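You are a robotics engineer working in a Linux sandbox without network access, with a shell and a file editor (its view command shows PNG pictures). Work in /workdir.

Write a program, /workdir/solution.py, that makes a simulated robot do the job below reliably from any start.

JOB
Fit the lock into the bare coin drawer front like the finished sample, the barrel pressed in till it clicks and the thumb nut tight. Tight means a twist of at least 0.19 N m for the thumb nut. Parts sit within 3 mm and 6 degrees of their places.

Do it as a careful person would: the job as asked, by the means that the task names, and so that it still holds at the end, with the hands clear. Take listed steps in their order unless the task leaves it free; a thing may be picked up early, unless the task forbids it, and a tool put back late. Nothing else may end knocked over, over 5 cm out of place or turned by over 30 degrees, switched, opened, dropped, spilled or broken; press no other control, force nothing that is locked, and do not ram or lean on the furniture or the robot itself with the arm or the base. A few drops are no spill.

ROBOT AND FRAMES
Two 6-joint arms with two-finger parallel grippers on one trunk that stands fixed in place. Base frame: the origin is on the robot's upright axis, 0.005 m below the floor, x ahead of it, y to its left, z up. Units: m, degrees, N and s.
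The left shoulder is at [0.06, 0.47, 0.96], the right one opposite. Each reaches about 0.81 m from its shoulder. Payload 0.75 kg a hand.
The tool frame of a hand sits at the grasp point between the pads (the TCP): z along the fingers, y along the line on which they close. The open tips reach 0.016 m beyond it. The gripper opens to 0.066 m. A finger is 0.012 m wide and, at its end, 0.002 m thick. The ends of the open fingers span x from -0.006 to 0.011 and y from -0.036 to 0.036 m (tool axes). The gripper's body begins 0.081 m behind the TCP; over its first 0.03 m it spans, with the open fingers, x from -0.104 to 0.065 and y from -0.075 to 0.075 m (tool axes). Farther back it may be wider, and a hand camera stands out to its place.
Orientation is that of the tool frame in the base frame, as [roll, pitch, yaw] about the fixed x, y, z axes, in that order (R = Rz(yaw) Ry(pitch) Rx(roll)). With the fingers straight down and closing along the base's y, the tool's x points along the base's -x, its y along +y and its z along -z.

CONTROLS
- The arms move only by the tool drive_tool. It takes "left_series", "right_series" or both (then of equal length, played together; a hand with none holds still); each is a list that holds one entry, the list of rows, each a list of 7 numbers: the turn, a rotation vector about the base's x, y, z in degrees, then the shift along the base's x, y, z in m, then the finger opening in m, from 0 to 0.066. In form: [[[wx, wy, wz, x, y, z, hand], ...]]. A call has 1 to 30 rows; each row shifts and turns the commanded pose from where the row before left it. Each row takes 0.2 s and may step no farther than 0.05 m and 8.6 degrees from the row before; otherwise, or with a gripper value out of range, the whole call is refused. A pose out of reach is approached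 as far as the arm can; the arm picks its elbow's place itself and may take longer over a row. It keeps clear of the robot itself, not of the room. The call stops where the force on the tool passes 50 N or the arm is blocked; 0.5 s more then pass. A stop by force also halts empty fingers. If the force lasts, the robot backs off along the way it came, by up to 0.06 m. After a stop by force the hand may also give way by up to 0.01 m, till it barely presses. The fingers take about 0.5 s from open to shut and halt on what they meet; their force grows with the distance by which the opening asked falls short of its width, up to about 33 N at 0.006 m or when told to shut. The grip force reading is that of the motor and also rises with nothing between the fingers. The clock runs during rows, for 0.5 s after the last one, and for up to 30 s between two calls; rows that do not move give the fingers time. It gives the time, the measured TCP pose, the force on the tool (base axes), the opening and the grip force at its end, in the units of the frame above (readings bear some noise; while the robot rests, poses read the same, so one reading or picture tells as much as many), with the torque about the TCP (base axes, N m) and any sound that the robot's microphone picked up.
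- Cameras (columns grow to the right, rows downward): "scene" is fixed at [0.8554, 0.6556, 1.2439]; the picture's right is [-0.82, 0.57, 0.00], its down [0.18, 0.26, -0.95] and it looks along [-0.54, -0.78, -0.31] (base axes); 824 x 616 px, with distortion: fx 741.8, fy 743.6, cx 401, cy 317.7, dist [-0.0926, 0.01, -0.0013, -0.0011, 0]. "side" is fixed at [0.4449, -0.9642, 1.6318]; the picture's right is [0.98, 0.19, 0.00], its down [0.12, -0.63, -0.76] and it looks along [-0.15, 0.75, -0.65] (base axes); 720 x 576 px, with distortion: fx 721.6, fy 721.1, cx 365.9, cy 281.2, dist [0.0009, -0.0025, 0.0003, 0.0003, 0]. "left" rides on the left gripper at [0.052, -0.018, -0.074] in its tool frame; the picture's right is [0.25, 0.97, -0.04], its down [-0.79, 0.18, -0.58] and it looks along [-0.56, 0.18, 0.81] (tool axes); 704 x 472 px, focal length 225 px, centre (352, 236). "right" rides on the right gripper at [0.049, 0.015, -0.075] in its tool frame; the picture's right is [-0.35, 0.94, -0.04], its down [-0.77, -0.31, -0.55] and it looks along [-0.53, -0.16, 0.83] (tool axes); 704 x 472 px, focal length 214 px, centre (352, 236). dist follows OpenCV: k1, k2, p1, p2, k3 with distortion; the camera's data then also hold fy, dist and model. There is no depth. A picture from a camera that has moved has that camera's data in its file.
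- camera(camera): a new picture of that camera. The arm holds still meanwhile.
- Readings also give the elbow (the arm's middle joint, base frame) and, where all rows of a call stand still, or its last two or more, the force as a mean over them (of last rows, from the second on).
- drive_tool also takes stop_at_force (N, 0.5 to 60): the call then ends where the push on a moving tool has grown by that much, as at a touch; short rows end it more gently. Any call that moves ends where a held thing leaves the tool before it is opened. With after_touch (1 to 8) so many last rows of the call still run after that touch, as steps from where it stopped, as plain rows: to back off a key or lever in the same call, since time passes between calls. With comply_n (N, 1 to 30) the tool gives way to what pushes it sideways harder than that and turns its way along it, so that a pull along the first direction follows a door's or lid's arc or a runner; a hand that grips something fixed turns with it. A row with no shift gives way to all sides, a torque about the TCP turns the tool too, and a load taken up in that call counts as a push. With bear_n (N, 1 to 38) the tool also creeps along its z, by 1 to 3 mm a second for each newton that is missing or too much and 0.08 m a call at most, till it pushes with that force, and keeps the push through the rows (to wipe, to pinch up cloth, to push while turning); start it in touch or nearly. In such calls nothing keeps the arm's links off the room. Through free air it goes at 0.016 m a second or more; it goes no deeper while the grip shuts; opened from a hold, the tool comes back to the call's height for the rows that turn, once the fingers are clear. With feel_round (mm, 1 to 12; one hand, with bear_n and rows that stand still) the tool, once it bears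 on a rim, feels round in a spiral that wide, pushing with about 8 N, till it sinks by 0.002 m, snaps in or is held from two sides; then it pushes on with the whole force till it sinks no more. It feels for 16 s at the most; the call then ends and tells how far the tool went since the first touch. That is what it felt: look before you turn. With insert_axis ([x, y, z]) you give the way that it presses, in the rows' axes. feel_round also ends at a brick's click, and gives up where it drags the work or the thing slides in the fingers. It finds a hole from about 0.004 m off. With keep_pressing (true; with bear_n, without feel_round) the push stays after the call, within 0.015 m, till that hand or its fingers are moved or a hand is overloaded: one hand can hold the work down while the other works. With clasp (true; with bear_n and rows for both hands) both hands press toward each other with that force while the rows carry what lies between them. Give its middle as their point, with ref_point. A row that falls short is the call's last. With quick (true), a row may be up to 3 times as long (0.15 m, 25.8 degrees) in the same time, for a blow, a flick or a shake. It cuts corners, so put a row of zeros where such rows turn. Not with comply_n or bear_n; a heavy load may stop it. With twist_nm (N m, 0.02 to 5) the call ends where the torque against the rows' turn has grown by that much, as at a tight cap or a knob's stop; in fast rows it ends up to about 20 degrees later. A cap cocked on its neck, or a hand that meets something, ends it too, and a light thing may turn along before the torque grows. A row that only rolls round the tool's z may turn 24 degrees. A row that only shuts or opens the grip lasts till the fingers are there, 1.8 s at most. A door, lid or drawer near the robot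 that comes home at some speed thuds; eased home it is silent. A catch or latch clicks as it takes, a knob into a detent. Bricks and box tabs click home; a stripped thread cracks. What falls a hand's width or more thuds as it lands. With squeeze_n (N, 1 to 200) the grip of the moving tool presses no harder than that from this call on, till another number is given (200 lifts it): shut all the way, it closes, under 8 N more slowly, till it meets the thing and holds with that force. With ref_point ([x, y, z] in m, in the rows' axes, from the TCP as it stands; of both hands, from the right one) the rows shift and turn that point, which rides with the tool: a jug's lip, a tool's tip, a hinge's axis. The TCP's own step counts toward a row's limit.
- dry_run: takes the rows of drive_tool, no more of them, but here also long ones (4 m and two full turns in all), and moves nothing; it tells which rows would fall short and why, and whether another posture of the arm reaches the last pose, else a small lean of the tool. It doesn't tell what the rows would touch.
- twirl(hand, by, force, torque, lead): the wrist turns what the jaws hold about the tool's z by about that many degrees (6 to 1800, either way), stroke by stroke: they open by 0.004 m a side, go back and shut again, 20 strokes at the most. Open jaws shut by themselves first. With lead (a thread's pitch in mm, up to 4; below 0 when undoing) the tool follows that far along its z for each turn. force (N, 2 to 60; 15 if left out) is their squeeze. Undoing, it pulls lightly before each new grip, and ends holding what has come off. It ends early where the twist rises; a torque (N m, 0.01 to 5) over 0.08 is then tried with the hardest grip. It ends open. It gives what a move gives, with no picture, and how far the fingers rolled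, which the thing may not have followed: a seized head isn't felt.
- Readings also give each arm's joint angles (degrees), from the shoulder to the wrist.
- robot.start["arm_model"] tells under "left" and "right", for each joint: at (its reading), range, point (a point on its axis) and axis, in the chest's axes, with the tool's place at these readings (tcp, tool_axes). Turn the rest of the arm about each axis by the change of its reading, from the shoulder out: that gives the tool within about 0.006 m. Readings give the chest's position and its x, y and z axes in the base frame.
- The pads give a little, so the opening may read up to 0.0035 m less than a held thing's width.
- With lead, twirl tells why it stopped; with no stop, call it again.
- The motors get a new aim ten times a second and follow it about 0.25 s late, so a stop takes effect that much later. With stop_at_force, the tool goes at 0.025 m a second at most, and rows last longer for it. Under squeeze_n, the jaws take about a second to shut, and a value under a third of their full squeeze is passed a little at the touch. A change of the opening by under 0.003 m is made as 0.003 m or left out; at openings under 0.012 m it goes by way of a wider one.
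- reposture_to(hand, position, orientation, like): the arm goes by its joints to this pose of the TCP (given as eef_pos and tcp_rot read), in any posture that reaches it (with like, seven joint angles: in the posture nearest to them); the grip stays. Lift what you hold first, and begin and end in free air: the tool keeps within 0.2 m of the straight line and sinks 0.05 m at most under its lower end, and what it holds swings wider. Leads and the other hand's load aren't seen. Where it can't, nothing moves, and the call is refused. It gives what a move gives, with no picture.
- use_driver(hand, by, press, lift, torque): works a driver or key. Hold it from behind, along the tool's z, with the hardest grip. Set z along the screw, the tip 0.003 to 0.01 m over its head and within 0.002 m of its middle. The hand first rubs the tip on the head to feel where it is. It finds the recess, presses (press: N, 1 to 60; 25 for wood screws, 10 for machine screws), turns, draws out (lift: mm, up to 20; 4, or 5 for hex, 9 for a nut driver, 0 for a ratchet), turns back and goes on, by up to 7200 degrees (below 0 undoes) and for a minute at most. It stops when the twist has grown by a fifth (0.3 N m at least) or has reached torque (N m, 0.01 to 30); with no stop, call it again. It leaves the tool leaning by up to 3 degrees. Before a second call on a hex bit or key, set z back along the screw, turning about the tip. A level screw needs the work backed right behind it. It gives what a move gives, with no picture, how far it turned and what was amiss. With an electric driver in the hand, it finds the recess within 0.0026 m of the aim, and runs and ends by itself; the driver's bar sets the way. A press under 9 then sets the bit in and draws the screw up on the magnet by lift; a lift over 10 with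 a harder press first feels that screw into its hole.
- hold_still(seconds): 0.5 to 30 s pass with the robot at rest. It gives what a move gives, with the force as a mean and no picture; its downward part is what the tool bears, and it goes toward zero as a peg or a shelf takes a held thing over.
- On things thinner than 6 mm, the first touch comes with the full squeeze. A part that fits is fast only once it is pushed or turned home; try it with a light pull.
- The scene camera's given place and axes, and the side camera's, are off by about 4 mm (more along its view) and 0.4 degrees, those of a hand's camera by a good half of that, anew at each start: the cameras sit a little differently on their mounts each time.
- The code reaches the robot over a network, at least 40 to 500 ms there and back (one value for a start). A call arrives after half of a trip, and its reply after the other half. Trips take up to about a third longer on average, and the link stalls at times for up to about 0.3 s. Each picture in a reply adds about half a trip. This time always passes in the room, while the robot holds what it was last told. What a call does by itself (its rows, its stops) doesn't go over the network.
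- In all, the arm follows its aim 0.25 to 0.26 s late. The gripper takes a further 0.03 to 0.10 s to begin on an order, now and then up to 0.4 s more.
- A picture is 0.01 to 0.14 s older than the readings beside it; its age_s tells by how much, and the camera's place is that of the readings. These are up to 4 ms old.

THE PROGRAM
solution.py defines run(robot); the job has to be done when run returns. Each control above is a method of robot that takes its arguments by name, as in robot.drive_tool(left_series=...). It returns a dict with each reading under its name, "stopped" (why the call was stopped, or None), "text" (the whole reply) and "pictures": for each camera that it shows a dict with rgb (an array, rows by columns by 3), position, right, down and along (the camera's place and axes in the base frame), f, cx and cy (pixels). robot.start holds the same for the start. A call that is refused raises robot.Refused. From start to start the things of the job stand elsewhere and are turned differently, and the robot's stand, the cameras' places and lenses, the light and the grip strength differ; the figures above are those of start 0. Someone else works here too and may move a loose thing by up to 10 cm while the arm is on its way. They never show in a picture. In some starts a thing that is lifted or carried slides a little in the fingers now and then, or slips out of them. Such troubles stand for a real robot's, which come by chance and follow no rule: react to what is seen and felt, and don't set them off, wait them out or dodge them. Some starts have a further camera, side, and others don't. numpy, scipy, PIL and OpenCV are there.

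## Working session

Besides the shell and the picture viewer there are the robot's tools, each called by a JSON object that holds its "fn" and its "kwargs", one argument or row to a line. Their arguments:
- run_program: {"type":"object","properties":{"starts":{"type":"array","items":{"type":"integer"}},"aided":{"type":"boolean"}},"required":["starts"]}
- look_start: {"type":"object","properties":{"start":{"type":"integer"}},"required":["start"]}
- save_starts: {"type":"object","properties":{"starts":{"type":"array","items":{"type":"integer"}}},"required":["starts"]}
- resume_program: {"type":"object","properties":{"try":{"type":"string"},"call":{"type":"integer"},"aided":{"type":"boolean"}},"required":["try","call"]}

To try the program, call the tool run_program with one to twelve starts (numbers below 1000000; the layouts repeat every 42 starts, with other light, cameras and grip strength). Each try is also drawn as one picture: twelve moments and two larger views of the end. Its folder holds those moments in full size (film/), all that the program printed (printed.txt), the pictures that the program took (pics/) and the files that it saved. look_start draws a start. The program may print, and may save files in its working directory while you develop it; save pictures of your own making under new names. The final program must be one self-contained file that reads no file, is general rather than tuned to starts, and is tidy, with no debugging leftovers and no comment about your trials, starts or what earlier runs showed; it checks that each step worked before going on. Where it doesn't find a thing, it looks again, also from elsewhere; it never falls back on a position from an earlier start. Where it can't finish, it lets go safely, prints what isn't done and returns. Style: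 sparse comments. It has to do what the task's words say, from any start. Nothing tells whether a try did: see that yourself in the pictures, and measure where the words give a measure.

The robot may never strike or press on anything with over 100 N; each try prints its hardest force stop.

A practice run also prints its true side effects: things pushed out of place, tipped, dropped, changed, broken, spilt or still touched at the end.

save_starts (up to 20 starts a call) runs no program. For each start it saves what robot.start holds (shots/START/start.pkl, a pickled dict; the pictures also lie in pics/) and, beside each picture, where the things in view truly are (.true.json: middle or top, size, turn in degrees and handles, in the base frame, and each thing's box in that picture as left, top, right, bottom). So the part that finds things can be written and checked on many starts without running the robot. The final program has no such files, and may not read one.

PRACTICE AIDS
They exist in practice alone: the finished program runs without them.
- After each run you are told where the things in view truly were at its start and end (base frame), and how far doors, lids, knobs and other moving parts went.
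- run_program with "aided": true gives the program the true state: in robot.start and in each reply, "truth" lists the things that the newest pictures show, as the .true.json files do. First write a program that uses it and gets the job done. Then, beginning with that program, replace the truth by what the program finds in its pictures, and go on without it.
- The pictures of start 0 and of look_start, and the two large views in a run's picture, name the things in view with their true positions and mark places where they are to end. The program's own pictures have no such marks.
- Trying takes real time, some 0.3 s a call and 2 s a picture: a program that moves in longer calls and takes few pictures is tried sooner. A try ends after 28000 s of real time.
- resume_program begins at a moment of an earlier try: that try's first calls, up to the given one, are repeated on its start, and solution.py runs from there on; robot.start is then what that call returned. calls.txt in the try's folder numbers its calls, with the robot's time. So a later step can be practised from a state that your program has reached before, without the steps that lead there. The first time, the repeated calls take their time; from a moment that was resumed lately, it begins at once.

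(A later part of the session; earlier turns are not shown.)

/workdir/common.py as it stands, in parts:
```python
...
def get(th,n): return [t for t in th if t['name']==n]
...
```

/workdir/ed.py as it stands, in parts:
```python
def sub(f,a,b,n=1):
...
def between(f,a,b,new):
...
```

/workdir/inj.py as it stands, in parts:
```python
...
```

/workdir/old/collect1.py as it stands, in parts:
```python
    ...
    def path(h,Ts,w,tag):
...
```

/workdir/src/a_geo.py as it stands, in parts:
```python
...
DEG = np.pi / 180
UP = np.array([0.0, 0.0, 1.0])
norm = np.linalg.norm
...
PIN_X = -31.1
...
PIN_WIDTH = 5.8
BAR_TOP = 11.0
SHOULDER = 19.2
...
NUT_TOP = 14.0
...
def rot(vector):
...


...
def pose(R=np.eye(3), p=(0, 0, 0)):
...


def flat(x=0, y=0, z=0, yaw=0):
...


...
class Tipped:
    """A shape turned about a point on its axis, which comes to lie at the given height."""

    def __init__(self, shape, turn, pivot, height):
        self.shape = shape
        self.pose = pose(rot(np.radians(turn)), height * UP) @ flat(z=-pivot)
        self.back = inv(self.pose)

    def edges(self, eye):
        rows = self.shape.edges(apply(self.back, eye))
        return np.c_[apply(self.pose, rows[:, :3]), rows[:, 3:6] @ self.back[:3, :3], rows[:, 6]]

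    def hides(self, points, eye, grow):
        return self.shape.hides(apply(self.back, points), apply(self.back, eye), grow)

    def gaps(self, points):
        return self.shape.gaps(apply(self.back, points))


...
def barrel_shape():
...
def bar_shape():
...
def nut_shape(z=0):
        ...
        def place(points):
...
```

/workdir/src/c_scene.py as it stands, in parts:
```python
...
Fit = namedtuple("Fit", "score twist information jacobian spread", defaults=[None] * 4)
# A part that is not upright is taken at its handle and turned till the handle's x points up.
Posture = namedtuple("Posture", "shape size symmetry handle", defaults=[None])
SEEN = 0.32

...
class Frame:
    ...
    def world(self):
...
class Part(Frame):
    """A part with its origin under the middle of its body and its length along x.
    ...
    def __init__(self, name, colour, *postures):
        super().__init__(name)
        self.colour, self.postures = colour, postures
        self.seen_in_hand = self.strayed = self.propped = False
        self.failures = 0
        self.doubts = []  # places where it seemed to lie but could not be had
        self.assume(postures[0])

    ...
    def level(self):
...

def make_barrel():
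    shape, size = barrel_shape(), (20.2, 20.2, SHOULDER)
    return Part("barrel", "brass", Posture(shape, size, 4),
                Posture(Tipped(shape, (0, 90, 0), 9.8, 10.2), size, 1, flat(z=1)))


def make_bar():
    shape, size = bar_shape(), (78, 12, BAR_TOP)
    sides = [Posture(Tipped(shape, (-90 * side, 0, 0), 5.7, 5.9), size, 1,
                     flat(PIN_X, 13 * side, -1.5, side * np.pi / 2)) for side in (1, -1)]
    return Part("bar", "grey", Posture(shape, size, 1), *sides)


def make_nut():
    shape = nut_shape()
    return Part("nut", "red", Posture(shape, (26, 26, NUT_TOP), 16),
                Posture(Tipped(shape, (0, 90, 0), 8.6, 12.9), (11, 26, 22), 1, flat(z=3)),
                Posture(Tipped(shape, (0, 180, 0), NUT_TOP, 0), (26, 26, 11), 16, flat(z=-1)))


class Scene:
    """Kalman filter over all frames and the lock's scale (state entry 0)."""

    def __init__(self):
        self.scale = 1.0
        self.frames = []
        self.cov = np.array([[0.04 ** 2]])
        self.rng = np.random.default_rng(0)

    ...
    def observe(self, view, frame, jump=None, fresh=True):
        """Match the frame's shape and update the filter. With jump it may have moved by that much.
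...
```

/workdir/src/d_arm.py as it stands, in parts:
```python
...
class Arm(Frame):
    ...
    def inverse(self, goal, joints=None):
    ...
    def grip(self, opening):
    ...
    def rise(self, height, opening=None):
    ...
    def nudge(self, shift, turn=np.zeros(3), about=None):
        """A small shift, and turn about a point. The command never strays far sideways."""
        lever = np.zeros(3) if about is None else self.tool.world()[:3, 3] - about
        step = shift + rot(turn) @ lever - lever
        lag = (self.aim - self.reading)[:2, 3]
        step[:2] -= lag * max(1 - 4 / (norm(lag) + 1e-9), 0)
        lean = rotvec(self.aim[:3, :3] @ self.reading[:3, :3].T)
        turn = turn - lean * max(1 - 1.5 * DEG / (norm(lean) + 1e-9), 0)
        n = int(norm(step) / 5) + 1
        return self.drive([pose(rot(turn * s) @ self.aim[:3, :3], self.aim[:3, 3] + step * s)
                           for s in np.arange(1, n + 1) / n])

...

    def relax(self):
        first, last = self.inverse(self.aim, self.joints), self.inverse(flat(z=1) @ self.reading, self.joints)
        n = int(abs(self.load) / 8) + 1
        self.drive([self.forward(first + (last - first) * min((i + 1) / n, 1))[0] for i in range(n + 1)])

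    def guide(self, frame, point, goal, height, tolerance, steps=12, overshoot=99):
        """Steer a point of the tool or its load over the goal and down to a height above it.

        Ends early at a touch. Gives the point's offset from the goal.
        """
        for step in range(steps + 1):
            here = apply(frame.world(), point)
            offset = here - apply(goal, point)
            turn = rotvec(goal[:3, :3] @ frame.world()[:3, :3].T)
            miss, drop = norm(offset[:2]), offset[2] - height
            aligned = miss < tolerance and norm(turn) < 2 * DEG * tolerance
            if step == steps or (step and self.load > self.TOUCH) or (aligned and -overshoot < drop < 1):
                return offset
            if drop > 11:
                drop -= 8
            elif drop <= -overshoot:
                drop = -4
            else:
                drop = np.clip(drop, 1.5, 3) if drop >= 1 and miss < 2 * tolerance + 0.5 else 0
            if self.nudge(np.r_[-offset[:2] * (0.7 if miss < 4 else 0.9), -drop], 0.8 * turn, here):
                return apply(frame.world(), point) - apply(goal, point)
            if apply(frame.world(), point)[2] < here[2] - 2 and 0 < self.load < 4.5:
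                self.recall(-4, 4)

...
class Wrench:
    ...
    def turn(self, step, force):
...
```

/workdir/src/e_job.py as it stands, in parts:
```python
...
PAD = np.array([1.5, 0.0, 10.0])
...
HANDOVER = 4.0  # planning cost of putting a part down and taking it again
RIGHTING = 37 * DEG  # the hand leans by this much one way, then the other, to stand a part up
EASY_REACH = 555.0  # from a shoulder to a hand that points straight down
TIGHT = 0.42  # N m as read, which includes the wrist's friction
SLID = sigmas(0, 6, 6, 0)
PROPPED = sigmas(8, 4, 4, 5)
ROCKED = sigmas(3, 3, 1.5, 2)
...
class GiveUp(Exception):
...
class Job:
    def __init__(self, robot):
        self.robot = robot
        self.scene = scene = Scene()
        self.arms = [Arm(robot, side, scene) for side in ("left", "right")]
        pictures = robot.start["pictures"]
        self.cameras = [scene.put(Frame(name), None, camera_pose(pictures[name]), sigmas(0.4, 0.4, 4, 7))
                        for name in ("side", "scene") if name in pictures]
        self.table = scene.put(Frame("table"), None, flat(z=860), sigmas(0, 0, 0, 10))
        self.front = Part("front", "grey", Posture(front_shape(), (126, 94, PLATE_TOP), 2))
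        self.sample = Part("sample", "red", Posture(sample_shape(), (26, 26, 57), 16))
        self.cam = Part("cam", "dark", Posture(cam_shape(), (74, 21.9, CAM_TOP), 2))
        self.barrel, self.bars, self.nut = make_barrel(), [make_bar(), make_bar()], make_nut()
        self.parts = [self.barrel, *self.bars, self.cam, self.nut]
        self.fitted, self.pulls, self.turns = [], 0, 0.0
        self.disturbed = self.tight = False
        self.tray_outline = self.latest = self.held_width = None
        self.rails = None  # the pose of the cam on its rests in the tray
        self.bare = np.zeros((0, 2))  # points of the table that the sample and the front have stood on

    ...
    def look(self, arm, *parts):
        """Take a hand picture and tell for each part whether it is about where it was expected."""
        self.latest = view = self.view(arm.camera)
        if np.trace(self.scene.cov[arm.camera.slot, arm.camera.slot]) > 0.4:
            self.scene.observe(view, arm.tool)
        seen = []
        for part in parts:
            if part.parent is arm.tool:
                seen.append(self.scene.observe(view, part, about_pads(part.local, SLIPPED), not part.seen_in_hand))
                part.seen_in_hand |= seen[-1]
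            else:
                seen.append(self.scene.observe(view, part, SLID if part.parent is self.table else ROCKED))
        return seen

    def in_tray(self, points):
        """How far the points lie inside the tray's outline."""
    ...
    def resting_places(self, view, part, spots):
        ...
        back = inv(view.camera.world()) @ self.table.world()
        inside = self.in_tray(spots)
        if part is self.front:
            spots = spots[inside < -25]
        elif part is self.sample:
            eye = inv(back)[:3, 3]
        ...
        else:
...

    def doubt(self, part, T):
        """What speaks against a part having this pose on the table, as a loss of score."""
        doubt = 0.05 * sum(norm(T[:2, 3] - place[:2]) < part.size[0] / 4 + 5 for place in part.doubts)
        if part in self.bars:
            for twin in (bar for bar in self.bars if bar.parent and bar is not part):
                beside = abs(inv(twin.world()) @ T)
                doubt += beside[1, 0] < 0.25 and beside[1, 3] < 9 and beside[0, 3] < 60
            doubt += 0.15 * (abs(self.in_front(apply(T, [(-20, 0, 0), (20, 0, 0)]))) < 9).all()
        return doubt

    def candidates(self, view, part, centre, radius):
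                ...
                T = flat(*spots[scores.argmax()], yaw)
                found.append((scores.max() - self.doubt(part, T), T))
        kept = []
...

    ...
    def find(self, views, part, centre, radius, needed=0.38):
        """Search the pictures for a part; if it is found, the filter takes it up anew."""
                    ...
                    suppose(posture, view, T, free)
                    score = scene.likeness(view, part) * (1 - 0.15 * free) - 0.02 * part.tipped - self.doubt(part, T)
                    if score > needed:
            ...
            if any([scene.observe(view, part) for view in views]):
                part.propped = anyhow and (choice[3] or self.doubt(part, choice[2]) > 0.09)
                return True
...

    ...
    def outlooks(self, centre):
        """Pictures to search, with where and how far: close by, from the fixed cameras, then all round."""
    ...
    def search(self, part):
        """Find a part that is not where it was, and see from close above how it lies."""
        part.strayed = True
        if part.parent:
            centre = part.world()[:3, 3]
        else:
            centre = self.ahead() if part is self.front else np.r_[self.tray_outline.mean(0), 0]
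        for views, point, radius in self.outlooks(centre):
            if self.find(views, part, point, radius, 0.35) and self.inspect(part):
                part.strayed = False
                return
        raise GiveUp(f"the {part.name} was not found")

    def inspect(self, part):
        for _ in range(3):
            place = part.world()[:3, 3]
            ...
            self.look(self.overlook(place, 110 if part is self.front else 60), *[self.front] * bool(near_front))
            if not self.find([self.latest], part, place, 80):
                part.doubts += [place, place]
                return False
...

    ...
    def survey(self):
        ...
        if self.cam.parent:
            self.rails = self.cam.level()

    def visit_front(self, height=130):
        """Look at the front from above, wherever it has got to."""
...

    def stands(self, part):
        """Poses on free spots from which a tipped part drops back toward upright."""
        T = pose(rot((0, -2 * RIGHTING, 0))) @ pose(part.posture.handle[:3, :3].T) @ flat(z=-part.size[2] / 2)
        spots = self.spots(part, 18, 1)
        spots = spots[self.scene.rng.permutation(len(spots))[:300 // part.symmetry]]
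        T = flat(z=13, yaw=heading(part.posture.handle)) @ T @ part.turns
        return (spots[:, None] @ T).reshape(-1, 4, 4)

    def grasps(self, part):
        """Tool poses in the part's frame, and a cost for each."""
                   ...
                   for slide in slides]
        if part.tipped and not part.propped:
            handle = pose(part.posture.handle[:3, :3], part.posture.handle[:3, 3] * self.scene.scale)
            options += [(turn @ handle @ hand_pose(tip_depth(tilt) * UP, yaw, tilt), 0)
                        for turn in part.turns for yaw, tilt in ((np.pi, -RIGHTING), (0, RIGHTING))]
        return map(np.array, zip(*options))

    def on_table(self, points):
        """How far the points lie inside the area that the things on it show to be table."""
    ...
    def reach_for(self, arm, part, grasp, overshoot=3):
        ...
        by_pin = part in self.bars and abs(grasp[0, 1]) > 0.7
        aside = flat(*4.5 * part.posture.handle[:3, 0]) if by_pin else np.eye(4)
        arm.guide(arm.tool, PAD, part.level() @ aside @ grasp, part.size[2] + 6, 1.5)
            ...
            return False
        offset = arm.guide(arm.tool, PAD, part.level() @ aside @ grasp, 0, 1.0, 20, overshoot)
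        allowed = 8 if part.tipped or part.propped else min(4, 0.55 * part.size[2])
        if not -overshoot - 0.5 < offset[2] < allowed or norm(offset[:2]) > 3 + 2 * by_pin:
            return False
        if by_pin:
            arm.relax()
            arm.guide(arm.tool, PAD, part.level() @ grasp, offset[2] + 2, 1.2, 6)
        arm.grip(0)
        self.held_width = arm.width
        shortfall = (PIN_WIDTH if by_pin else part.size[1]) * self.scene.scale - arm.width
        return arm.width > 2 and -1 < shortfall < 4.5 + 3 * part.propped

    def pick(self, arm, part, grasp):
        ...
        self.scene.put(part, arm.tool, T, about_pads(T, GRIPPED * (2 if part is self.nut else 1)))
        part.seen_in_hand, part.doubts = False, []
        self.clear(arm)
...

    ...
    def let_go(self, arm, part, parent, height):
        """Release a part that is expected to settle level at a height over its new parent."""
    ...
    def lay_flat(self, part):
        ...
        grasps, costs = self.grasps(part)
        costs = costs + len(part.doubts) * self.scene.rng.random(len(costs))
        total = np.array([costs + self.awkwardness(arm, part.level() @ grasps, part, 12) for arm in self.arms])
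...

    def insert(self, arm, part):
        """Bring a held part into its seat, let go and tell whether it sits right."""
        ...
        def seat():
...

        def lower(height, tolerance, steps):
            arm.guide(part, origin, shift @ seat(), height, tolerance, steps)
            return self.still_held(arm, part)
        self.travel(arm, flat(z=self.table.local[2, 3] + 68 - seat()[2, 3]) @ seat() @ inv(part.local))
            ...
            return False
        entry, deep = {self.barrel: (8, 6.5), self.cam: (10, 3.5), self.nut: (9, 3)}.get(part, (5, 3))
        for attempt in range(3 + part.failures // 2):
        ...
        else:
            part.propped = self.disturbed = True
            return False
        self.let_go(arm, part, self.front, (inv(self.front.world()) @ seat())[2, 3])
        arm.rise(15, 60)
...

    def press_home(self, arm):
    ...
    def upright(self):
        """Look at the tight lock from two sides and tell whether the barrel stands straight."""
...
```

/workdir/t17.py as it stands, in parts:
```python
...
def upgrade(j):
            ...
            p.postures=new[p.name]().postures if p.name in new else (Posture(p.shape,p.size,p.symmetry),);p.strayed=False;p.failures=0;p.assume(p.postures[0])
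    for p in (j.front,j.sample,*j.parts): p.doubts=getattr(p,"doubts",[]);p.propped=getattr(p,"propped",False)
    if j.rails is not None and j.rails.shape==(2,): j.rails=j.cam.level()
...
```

{"fn": "run_program", "kwargs": {
  "starts": [5,11],
  "aided": true
}}

```text
start 5: the program ran to its end; ended at 770 s after 747 calls; force stops 0; side effects: none; picture: runs/025_start5/film.png
truly, at the start (base frame, m): bare coin drawer front middle [0.489, 0.116, 0.859], turned -92.0 degrees; locking bar middle [0.472, -0.132, 0.865], turned -21.0 degrees; locking bar middle [0.524, -0.095, 0.865], turned 103.0 degrees; lock cam middle [0.515, -0.262, 0.866], turned -116.0 degrees; lock barrel middle [0.533, -0.198, 0.875], turned 32.0 degrees; thumb nut middle [0.475, -0.181, 0.862], turned -61.0 degrees; lock sample middle [0.481, 0.285, 0.879], turned -96.0 degrees; green parts tray middle [0.498, -0.175, 0.858], turned -83.0 degrees
truly, at the end (base frame, m): bare coin drawer front middle [0.489, 0.116, 0.859], turned -92.0 degrees; locking bar middle [0.472, -0.132, 0.865], turned -21.0 degrees; locking bar middle [0.524, -0.095, 0.865], turned 103.0 degrees; lock cam middle [0.515, -0.262, 0.866], turned -116.0 degrees; lock barrel middle [0.533, -0.198, 0.875], turned 32.0 degrees; thumb nut middle [0.475, -0.181, 0.862], turned -61.0 degrees; green parts tray middle [0.498, -0.175, 0.858], turned -83.0 degrees; laundry token middle [0.679, -0.075, 0.856], turned 110.0 degrees; laundry token middle [0.69, -0.13, 0.856], turned 104.0 degrees; laundry token middle [0.694, -0.1, 0.856], turned -109.0 degrees; dollar coin middle [0.683, -0.036, 0.856], turned 125.0 degrees; quarter coin middle [0.706, -0.065, 0.856], turned 140.0 degrees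; laundry token middle [0.727, -0.129, 0.856], turned -41.0 degrees; coin tray middle [0.717, -0.064, 0.858], turned 94.0 degrees; dollar coin middle [0.728, -0.082, 0.856], turned -78.0 degrees; laundry token middle [0.688, -0.002, 0.856], turned -178.0 degrees

start 11: the program ran to its end; ended at 834 s after 752 calls; force stops 0; side effects: none; picture: runs/025_start11/film.png
truly, at the start (base frame, m): bare coin drawer front middle [0.46, 0.164, 0.871], turned -78.0 degrees; locking bar middle [0.428, 0.001, 0.877], turned -139.0 degrees; locking bar middle [0.482, -0.024, 0.877], turned 8.0 degrees; lock cam middle [0.424, -0.141, 0.878], turned -104.0 degrees; lock barrel middle [0.463, -0.068, 0.886], turned 27.0 degrees; thumb nut middle [0.415, -0.072, 0.874], turned -137.0 degrees; green parts tray middle [0.436, -0.067, 0.87], turned -100.0 degrees; lock sample middle [0.485, 0.354, 0.89], turned -91.0 degrees; room key card middle [0.616, 0.221, 0.864], turned -66.0 degrees; laundry token middle [0.629, -0.036, 0.868], turned 93.0 degrees; laundry token middle [0.628, 0.018, 0.868], turned 99.0 degrees
truly, at the end (base frame, m): bare coin drawer front middle [0.46, 0.164, 0.871], turned -78.0 degrees; locking bar middle [0.428, 0.001, 0.877], turned -139.0 degrees; locking bar middle [0.482, -0.024, 0.877], turned 8.0 degrees; lock cam middle [0.424, -0.141, 0.878], turned -104.0 degrees; lock barrel middle [0.463, -0.068, 0.886], turned 27.0 degrees; thumb nut middle [0.415, -0.072, 0.874], turned -137.0 degrees; laundry token middle [0.629, -0.036, 0.868], turned 93.0 degrees; green parts tray middle [0.436, -0.067, 0.87], turned -100.0 degrees; laundry token middle [0.666, -0.043, 0.868], turned -52.0 degrees; laundry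 token middle [0.638, -0.009, 0.868], turned -120.0 degrees; quarter coin middle [0.694, -0.056, 0.868], turned -163.0 degrees; laundry token middle [0.628, 0.018, 0.868], turned 99.0 degrees; dollar coin middle [0.677, 0.001, 0.868], turned -89.0 degrees; quarter coin middle [0.701, -0.024, 0.868], turned -39.0 degrees; quarter coin middle [0.658, 0.022, 0.868], turned 129.0 degrees; coin tray middle [0.668, 0.021, 0.87], turned 83.0 degrees
```

```bash
cd /workdir && grep -hE "^#[0-9]+ (J|D) " runs/025_start*/log.txt | sed 's/  */ /g'
```

```text
#298 D (420, 150) 0 rad [ 0.9 0.9 0.3 -0.7 0.2 0.2 -0.4] tan [ 0.2 -0.8 -0.0 0.6 0.2 0.2 0.5] n 14 tilt 0.4 z -1.7
#298 D (420, 150) 1 rad [-0.8 1.3 0.6 0.3 3.9 0.4 1.9] tan [-0.1 -0.1 0.3 -0.4 1.3 0.4 0.9] n 13 tilt 0.7 z -2.1
#298 D (420, 150) 2 rad [-0.1 -0.1 0.3 -0.6 0.1 2.8 0.3] tan [ 0.9 0.3 -0.3 0.6 -0.4 1.1 0.0] n 13 tilt 0.8 z -2.3
#499 D (480, -130) 0 rad [-0.1 -0.1 0.2 0.6 0.8 -0.3 -0.2] tan [ 1.0 -0.1 0.2 0.0 0.1 -0.0 -0.2] n 5 tilt 0.3 z -1.4
#499 D (480, -130) 1 rad [ 0.1 0.3 0.4 0.9 0.1 -0.4 -0.8] tan [-0.9 0.3 0.0 -0.9 0.2 -0.3 -0.1] n 10 tilt 1.0 z -7.8
#499 D (480, -130) 2 rad [-0.7 0.5 -0.1 -0.5 0.3 -0.5 -0.8] tan [ 1.0 0.2 0.2 0.2 0.2 -0.2 -0.0] n 11 tilt 0.4 z -1.7
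#752 D (560, -130) 0 rad [ 0.1 -0.1 0.2 -1.4 0.1 0.4 0.2] tan [ 0.1 -0.9 0.7 0.2 0.3 -1.3 -0.2] n 10 tilt 0.2 z -1.9
#752 D (560, -130) 1 rad [ 0.2 0.6 -1.0 -0.2 0.1 -0.1 0.1] tan [ 1.4 0.8 0.2 0.8 -0.4 0.1 0.0] n 11 tilt 0.8 z -5.9
#752 D (560, -130) 2 rad [ 0.3 -0.2 0.3 -0.1 -1.1 1.5 0.0] tan [-0.0 0.2 1.0 -0.4 -0.9 -0.0 0.3] n 12 tilt 0.7 z -2.8
#293 D (420, 150) 0 rad [-0.2 0.1 0.0 0.6 0.0 0.3 0.6] tan [-1.2 0.1 0.8 -0.7 0.2 0.6 -0.3] n 12 tilt 0.6 z -1.8
#293 D (420, 150) 1 rad [-0.1 -0.1 1.9 -0.4 1.3 1.8 -0.7] tan [ 0.0 0.4 -0.2 0.8 -1.0 0.8 -0.1] n 12 tilt 0.8 z -2.6
#293 D (420, 150) 2 rad [ 0.4 1.0 -0.4 -1.4 0.2 0.2 -0.3] tan [-0.2 -0.7 -0.2 0.9 0.6 0.0 -0.5] n 14 tilt 0.8 z -2.6
#513 D (480, -130) 0 rad [ 0.2 1.3 -0.1 0.1 0.0 -1.0 -0.4] tan [ 0.5 0.2 -0.2 1.3 1.0 -0.4 -0.1] n 8 tilt 0.4 z -3.4
#513 D (480, -130) 1 rad [ 1.1 -0.9 -0.0 0.2 0.1 0.6 -0.4] tan [ 0.1 -0.4 0.7 0.3 -0.3 -0.2 0.1] n 11 tilt 0.9 z -4.8
#513 D (480, -130) 2 rad [ 0.0 0.2 0.2 -0.4 0.2 0.2 0.3] tan [-0.2 -0.3 0.3 -0.2 -0.3 0.0 -0.1] n 10 tilt 0.5 z -2.6
#747 D (560, -130) 0 rad [-0.0 -0.2 0.2 -0.2 -0.2 0.1 0.1] tan [ 0.1 0.1 -0.4 0.0 -0.9 0.2 0.8] n 6 tilt 0.3 z -1.8
#747 D (560, -130) 1 rad [ 0.3 -0.0 -0.0 0.2 0.2 2.3 -1.1] tan [ 0.7 0.1 -0.2 -0.6 -0.6 -0.7 0.2] n 13 tilt 0.9 z -3.9
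#747 D (560, -130) 2 rad [ 0.3 -0.1 -0.9 -0.1 -0.0 -0.3 -0.4] tan [ 0.2 0.5 0.1 -0.5 -0.2 0.2 -0.2] n 12 tilt 0.6 z -5.5
```

```bash
cd /workdir
cat > /tmp/e4.py <<'E'
import sys; sys.path.insert(0,'/workdir')
from ed import *
sub('c_scene.py','''# A part that is not upright is taken at its handle and turned till the handle's x points up.
Posture = namedtuple("Posture", "shape size symmetry handle", defaults=[None])
''','''# A part that is not upright is taken at its handle, if any, and put down after a righting turn.
Posture = namedtuple("Posture", "shape size symmetry righting handle", defaults=[None, None])
LEAN = 37 * DEG  # at a handle the hand leans by this much, first one way and then the other
''')
between('c_scene.py','def make_barrel():','class Scene:','''def make_barrel():
    shape, size = barrel_shape(), (20.2, 20.2, SHOULDER)
    return Part("barrel", "brass", Posture(shape, size, 4),
                Posture(Tipped(shape, (0, 90), 9.8, 10.2), size, 1, (0, -2 * LEAN, 0), flat(z=1)))


def make_bar():
    shape, size = bar_shape(), (78, 12, BAR_TOP)
    sides = [Posture(Tipped(shape, (-90 * side, 0), 5.7, 5.9), size, 1, (2 * LEAN * side, 0, 0),
                     flat(PIN_X, 13 * side, -1.5, side * np.pi / 2)) for side in (1, -1)]
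    return Part("bar", "grey", Posture(shape, size, 1), *sides,
                Posture(Tipped(shape, (180, 8.6), 5.7, 11.1), (78, 12, 16), 1, (LEAN, 0, 0)))


def make_nut():
    shape, righting = nut_shape(), (0, -2 * LEAN, 0)
    return Part("nut", "red", Posture(shape, (26, 26, NUT_TOP), 16),
                Posture(Tipped(shape, (0, 90), 8.6, 12.9), (11, 26, 22), 1, righting, flat(z=3)),
                Posture(Tipped(shape, (0, 180), NUT_TOP, 0), (26, 26, 11), 16, righting, flat(z=-1)))


''')
sub('a_geo.py','''    """A shape turned about a point on its axis, which comes to lie at the given height."""''','''    """A shape rolled and pitched (degrees) about a point on its axis, which comes to the given height."""''')
sub('a_geo.py','pose(rot(np.radians(turn)), height * UP)','pose(Rotation.from_euler("xy", turn, degrees=True).as_matrix(), height * UP)')
sub('e_job.py',"RIGHTING = 37 * DEG  # the hand leans by this much one way, then the other, to stand a part up\n","")
between('e_job.py','    def stands(self, part):','    def grasps(self, part):','''    def stands(self, part):
        """Poses on free spots from which a tipped part drops a quarter turn nearer to upright."""
        spots = self.spots(part, 18, 1)
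        spots = spots[self.scene.rng.permutation(len(spots))[:300 // part.symmetry]]
        T = pose(rot(part.posture.righting), 13 * UP) @ flat(z=-part.size[2] / 2) @ part.turns
        return (spots[:, None] @ T).reshape(-1, 4, 4)

''')
sub('e_job.py',"        if part.tipped and not part.propped:\n            handle","        if part.posture.handle is not None and not part.propped:\n            handle")
sub('e_job.py',"((np.pi, -RIGHTING), (0, RIGHTING))","((np.pi, -LEAN), (0, LEAN))")
# search
sub('e_job.py',"- 0.02 * part.tipped - self.doubt(part, T)","- self.doubt(part, T)")
sub('e_job.py','''        doubt = 0.05 * sum(norm(T[:2, 3] - place[:2]) < part.size[0] / 4 + 5 for place in part.doubts)
''','''        doubt = 0.08 * sum(norm(T[:2, 3] - place[:2]) < part.size[0] / 4 + 5 for place in part.doubts)
        if part.tipped:
            doubt += 0.02 * (1 - part.shape.pose[2, 2])
''')
sub('e_job.py',"part.propped = anyhow and (choice[3] or self.doubt(part, choice[2]) > 0.09)","part.propped = choice[3] or part.misses > 1")
sub('c_scene.py',"        self.failures = 0\n        self.doubts = []  # places where it seemed to lie but could not be had","        self.failures = self.misses = 0\n        self.doubts = []  # places where it only seemed to lie")
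sub('e_job.py','''        for views, point, radius in self.outlooks(centre):
            if self.find(views, part, point, radius, 0.35) and self.inspect(part):
                part.strayed = False
                return
        raise GiveUp(f"the {part.name} was not found")

    def inspect(self, part):
''','''        for needed in (0.39, SEEN):
            for views, point, radius in self.outlooks(centre):
                if self.find(views, part, point, radius, needed - 0.03) and self.inspect(part, needed):
                    part.strayed = False
                    return
            part.doubts = []
        raise GiveUp(f"the {part.name} was not found")

    def inspect(self, part, needed):
''')
sub('e_job.py','''place, 80):
                part.doubts += [place, place]''','''place, 80, needed):
                part.doubts.append(place)''')
sub('e_job.py','''        inside = self.in_tray(spots)
        if part is self.front:
''','''        if self.surveyed:
            spots = spots[self.on_table(spots) > -110]
        inside = self.in_tray(spots)
        if part is self.front:
''')
sub('e_job.py',"        self.disturbed = self.tight = False\n","        self.surveyed = self.disturbed = self.tight = False\n")
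sub('e_job.py','''            self.rails = self.cam.level()
''','''            self.rails = self.cam.level()
        self.surveyed = True
''')
sub('e_job.py','''                seen.append(self.scene.observe(view, part, SLID if part.parent is self.table else ROCKED))
''','''                jump = PROPPED if part.propped else SLID if part.parent is self.table else ROCKED
                seen.append(self.scene.observe(view, part, jump) or part.propped)
''')
between('e_job.py','''        offset = arm.guide(arm.tool, PAD, part.level() @ aside @ grasp, 0, 1.0, 20, overshoot)''','''        if by_pin:
            arm.relax()''','''        offset = arm.guide(arm.tool, PAD, part.level() @ aside @ grasp, 0, 1.0, 20, overshoot)
        allowed = min(4, 0.55 * part.size[2])
        if offset[2] > allowed and not by_pin:
            # A finger has come down on something beside the part.
            arm.relax()
            arm.grip(breadth + 3.5)
            offset = arm.guide(arm.tool, PAD, part.level() @ grasp, 0, 1.5, 8, overshoot)
        if part.tipped or part.propped:
            allowed = max(8, 0.6 * part.size[2])
        if not -overshoot - 0.5 < offset[2] < allowed or norm(offset[:2]) > 3 + 2 * by_pin:
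            return False
''')
sub('e_job.py','''        aside = flat(*4.5''','''        breadth = (PIN_WIDTH if by_pin else part.size[1]) * self.scene.scale
        aside = flat(*4.5''')
sub('e_job.py','''        shortfall = (PIN_WIDTH if by_pin else part.size[1]) * self.scene.scale - arm.width
        return arm.width > 2 and -1 < shortfall < 4.5 + 3 * part.propped
''','''        return arm.width > 2 and -1 < breadth - arm.width < 4.5 + 3 * (part.tipped or part.propped)
''')
sub('e_job.py','''            part.strayed = True
            part.doubts.append(part.world()[:3, 3])
            return False
''','''            part.strayed = True
            part.misses += 1
            part.doubts += [part.world()[:3, 3]] * (part.misses > 1)
            return False
''')
sub('e_job.py',"part.seen_in_hand, part.doubts = False, []","part.seen_in_hand, part.misses, part.doubts = False, 0, []")
sub('e_job.py',"costs = costs + len(part.doubts) * self","costs = costs + 2 * part.misses * self")
# insertion
sub('d_arm.py',"step[:2] -= lag * max(1 - 4 / (norm(lag) + 1e-9), 0)","step[:2] -= lag * max(1 - 7 / (norm(lag) + 1e-9), 0)")
sub('d_arm.py',"miss < 2 * tolerance + 0.5 else 0","miss < 2.5 * tolerance - 0.5 else 0")
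sub('d_arm.py',"    def relax(self):\n        first, last = self.inverse(self.aim, self.joints), self.inverse(flat(z=1) @ self.reading, self.joints)","    def relax(self, lift=1):\n        first, last = self.inverse(self.aim, self.joints), self.inverse(flat(z=lift) @ self.reading, self.joints)")
sub('e_job.py',"@ grasp, 0, 1.0, 20, overshoot)","@ grasp, 0, 1.1, 20, overshoot)")
between('e_job.py','        entry, deep = {self.barrel','''        else:
            part.propped = self.disturbed = True''','''        entry, deep = {self.barrel: (7.5, 6.5), self.cam: (9, 3.5), self.nut: (9, 3)}.get(part, (4.5, 3))
        drift = np.zeros(2)
        for attempt in range(5):
            # A bar comes down short of its stop and is pushed up to it afterwards.
            short = (2.5 + attempt / 2) * (part in self.bars) * seat()[:2, 0]
            shift = short - drift + scene.rng.normal(size=2) * 0.12 * attempt
            for _ in range(2):
                if not lower(shift, entry + 6, 0.8, 8):
                    return False
                if norm(offset()[:2] - shift) < 1.5:
                    break
            if not lower(shift, entry - 2, 0.5, 18) or (arm.load < arm.TOUCH and not lower(shift, -3, 1.0, 9)):
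                return False
            rest = offset()
            if part is self.barrel:
                if (rest[2] < deep or norm(rest[:2]) < 1.2 + 0.1 * attempt) and self.press_home(arm):
                    break
            elif rest[2] < deep:
                break
            drift = np.clip(drift + 0.25 * (rest[:2] - short), -0.6, 0.6)
            arm.relax()
            arm.rise(entry + 12 - (part.world() - seat())[2, 3])
''')
sub('e_job.py','''        def lower(height, tolerance, steps):
            arm.guide(part, origin, shift @ seat(), height, tolerance, steps)
''','''        def lower(shift, height, tolerance, steps):
            arm.guide(part, origin, flat(*shift) @ seat(), height, tolerance, steps)
''')
sub('e_job.py','''        self.let_go(arm, part, self.front, (inv''','''        if part in self.bars:
            arm.relax(7)
            if not lower(-1.5 * seat()[:2, 0], 3, 1.0, 7):
                return False
        self.let_go(arm, part, self.front, (inv''')
E
python /tmp/e4.py 2>&1 | tail -5; python fake.py 14 5 2>&1 | tail; ./mk.sh inj.py; sed -i 's/p.propped=getattr(p,"propped",False)/p.propped=getattr(p,"propped",False);p.misses=0;p.doubts=[];j.surveyed=True/' t17.py; python t17.py 023/11 257:1 266:1 269:1 377:1 395:1 400:1 2>&1 | tail
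```

```text
The lock is fitted and its nut is tight.
14 438 4s Rp Ri Rp Ri Rp Ri Rp Ri Rp Ri ~x8
The lock is fitted and its nut is tight.
5 573 6s D[465. 116.]-17 Rp12 Rs12 Lp6 Li6 Rp12 Rs12 Lp12 Li12 Rp20 Rs20 Lp12 Li12 Rp12 Rs12 Lp12 Li12 Rp6 Rs6 Lp12 Li12 ~x8
               ~~~~~~^^^^^^^^^^^^^^^^^^^^^^^^^^^^
  File "/workdir/t17.py", line 15, in refind
    j,v,c=state(run,n);upgrade(j);p=j.parts[i];p.strayed=True;DEV['scores']=[];t=time.process_time();w=p.world()
          ~~~~~^^^^^^^
  File "/workdir/ov.py", line 12, in state
    job=restore(f'/workdir/runs/{run}/ck/{m:03d}.pkl');name,c=pic(run,n);return job,View(c,[f for f in job.scene.frames if f.name==name][-1]),c
                                                              ~~~^^^^^^^
  File "/workdir/ov.py", line 8, in pic
    i=[int(l.split()[0]) for l in open(f'runs/{run}/calls.txt') if 'camera' in l].index(n)
ValueError: 377 is not in list
```

```bash
cd /workdir && ls && wc -l src/*.py && cat mk.sh && cat inj.py
```

```text
__pycache__
at.sh
ba.py
common.py
crop.py
dims.json
dp.py
ed.py
fake.py
geo.py
ih.py
inj.py
kin.py
ks.py
lg.sh
lib.py
log.txt
mk.sh
mont.py
nutoff.py
old
ov.py
pics
ro.py
rp.py
runs
shots
sm.sh
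solution.py
src
start0
t12.py
t13.py
t14.py
t15.py
t16.py
t17.py
t18.py
t19.py
t20.py
td.sh
tmp
x0.py
x1.py
x2.py
x3.py
x4.py
x5.py
x6.py
x7.py
zoom.py
  266 src/a_geo.py
  204 src/b_vision.py
  207 src/c_scene.py
  262 src/d_arm.py
   91 src/dev.py
  897 src/e_job.py
 1927 total
#!/bin/bash
cd /workdir; (echo 'import os; os.environ["OPENBLAS_NUM_THREADS"]="1"'; cat src/[a-z]_*.py src/dev.py "$@") > solution.py; cp solution.py lib.py; python -m py_compile solution.py
# DEV: let parts fall on the way to the front, to practise recovery; stops before tightening
_travel = Job.travel
def _tr(self, arm, goal, opening=None):
    held = self.carried()[1]
    if "rng" not in DEV: DEV["rng"] = np.random.default_rng(int(time.time() * 1000) % 100000); DEV["dropped"] = []
    r = DEV["rng"]
    if held and traceback.extract_stack()[-2].name == "insert" and held.name not in DEV["dropped"]:
        DEV["dropped"].append(held.name); T = arm.tool.world(); s = r.uniform(0, 0.9); a = r.uniform(0, 2 * np.pi)
        lean = r.uniform(10, 35) * DEG
        G = pose(rot(lean * np.array([np.cos(a), np.sin(a), 0])) @ T[:3, :3], T[:3, 3] + s * (goal - T)[:3, 3] - 12 * UP)
        arm.move(G); log("!! INJECT", held.name, "%.2f %.0f" % (s, lean / DEG)); arm.grip(arm.width + 8); arm.grip(0)
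        return False
    return _travel(self, arm, goal, opening)
Job.travel = _tr
def _st(self): self.check_whole(); raise GiveUp("dev: assembled")
Job.stroke = _st
```

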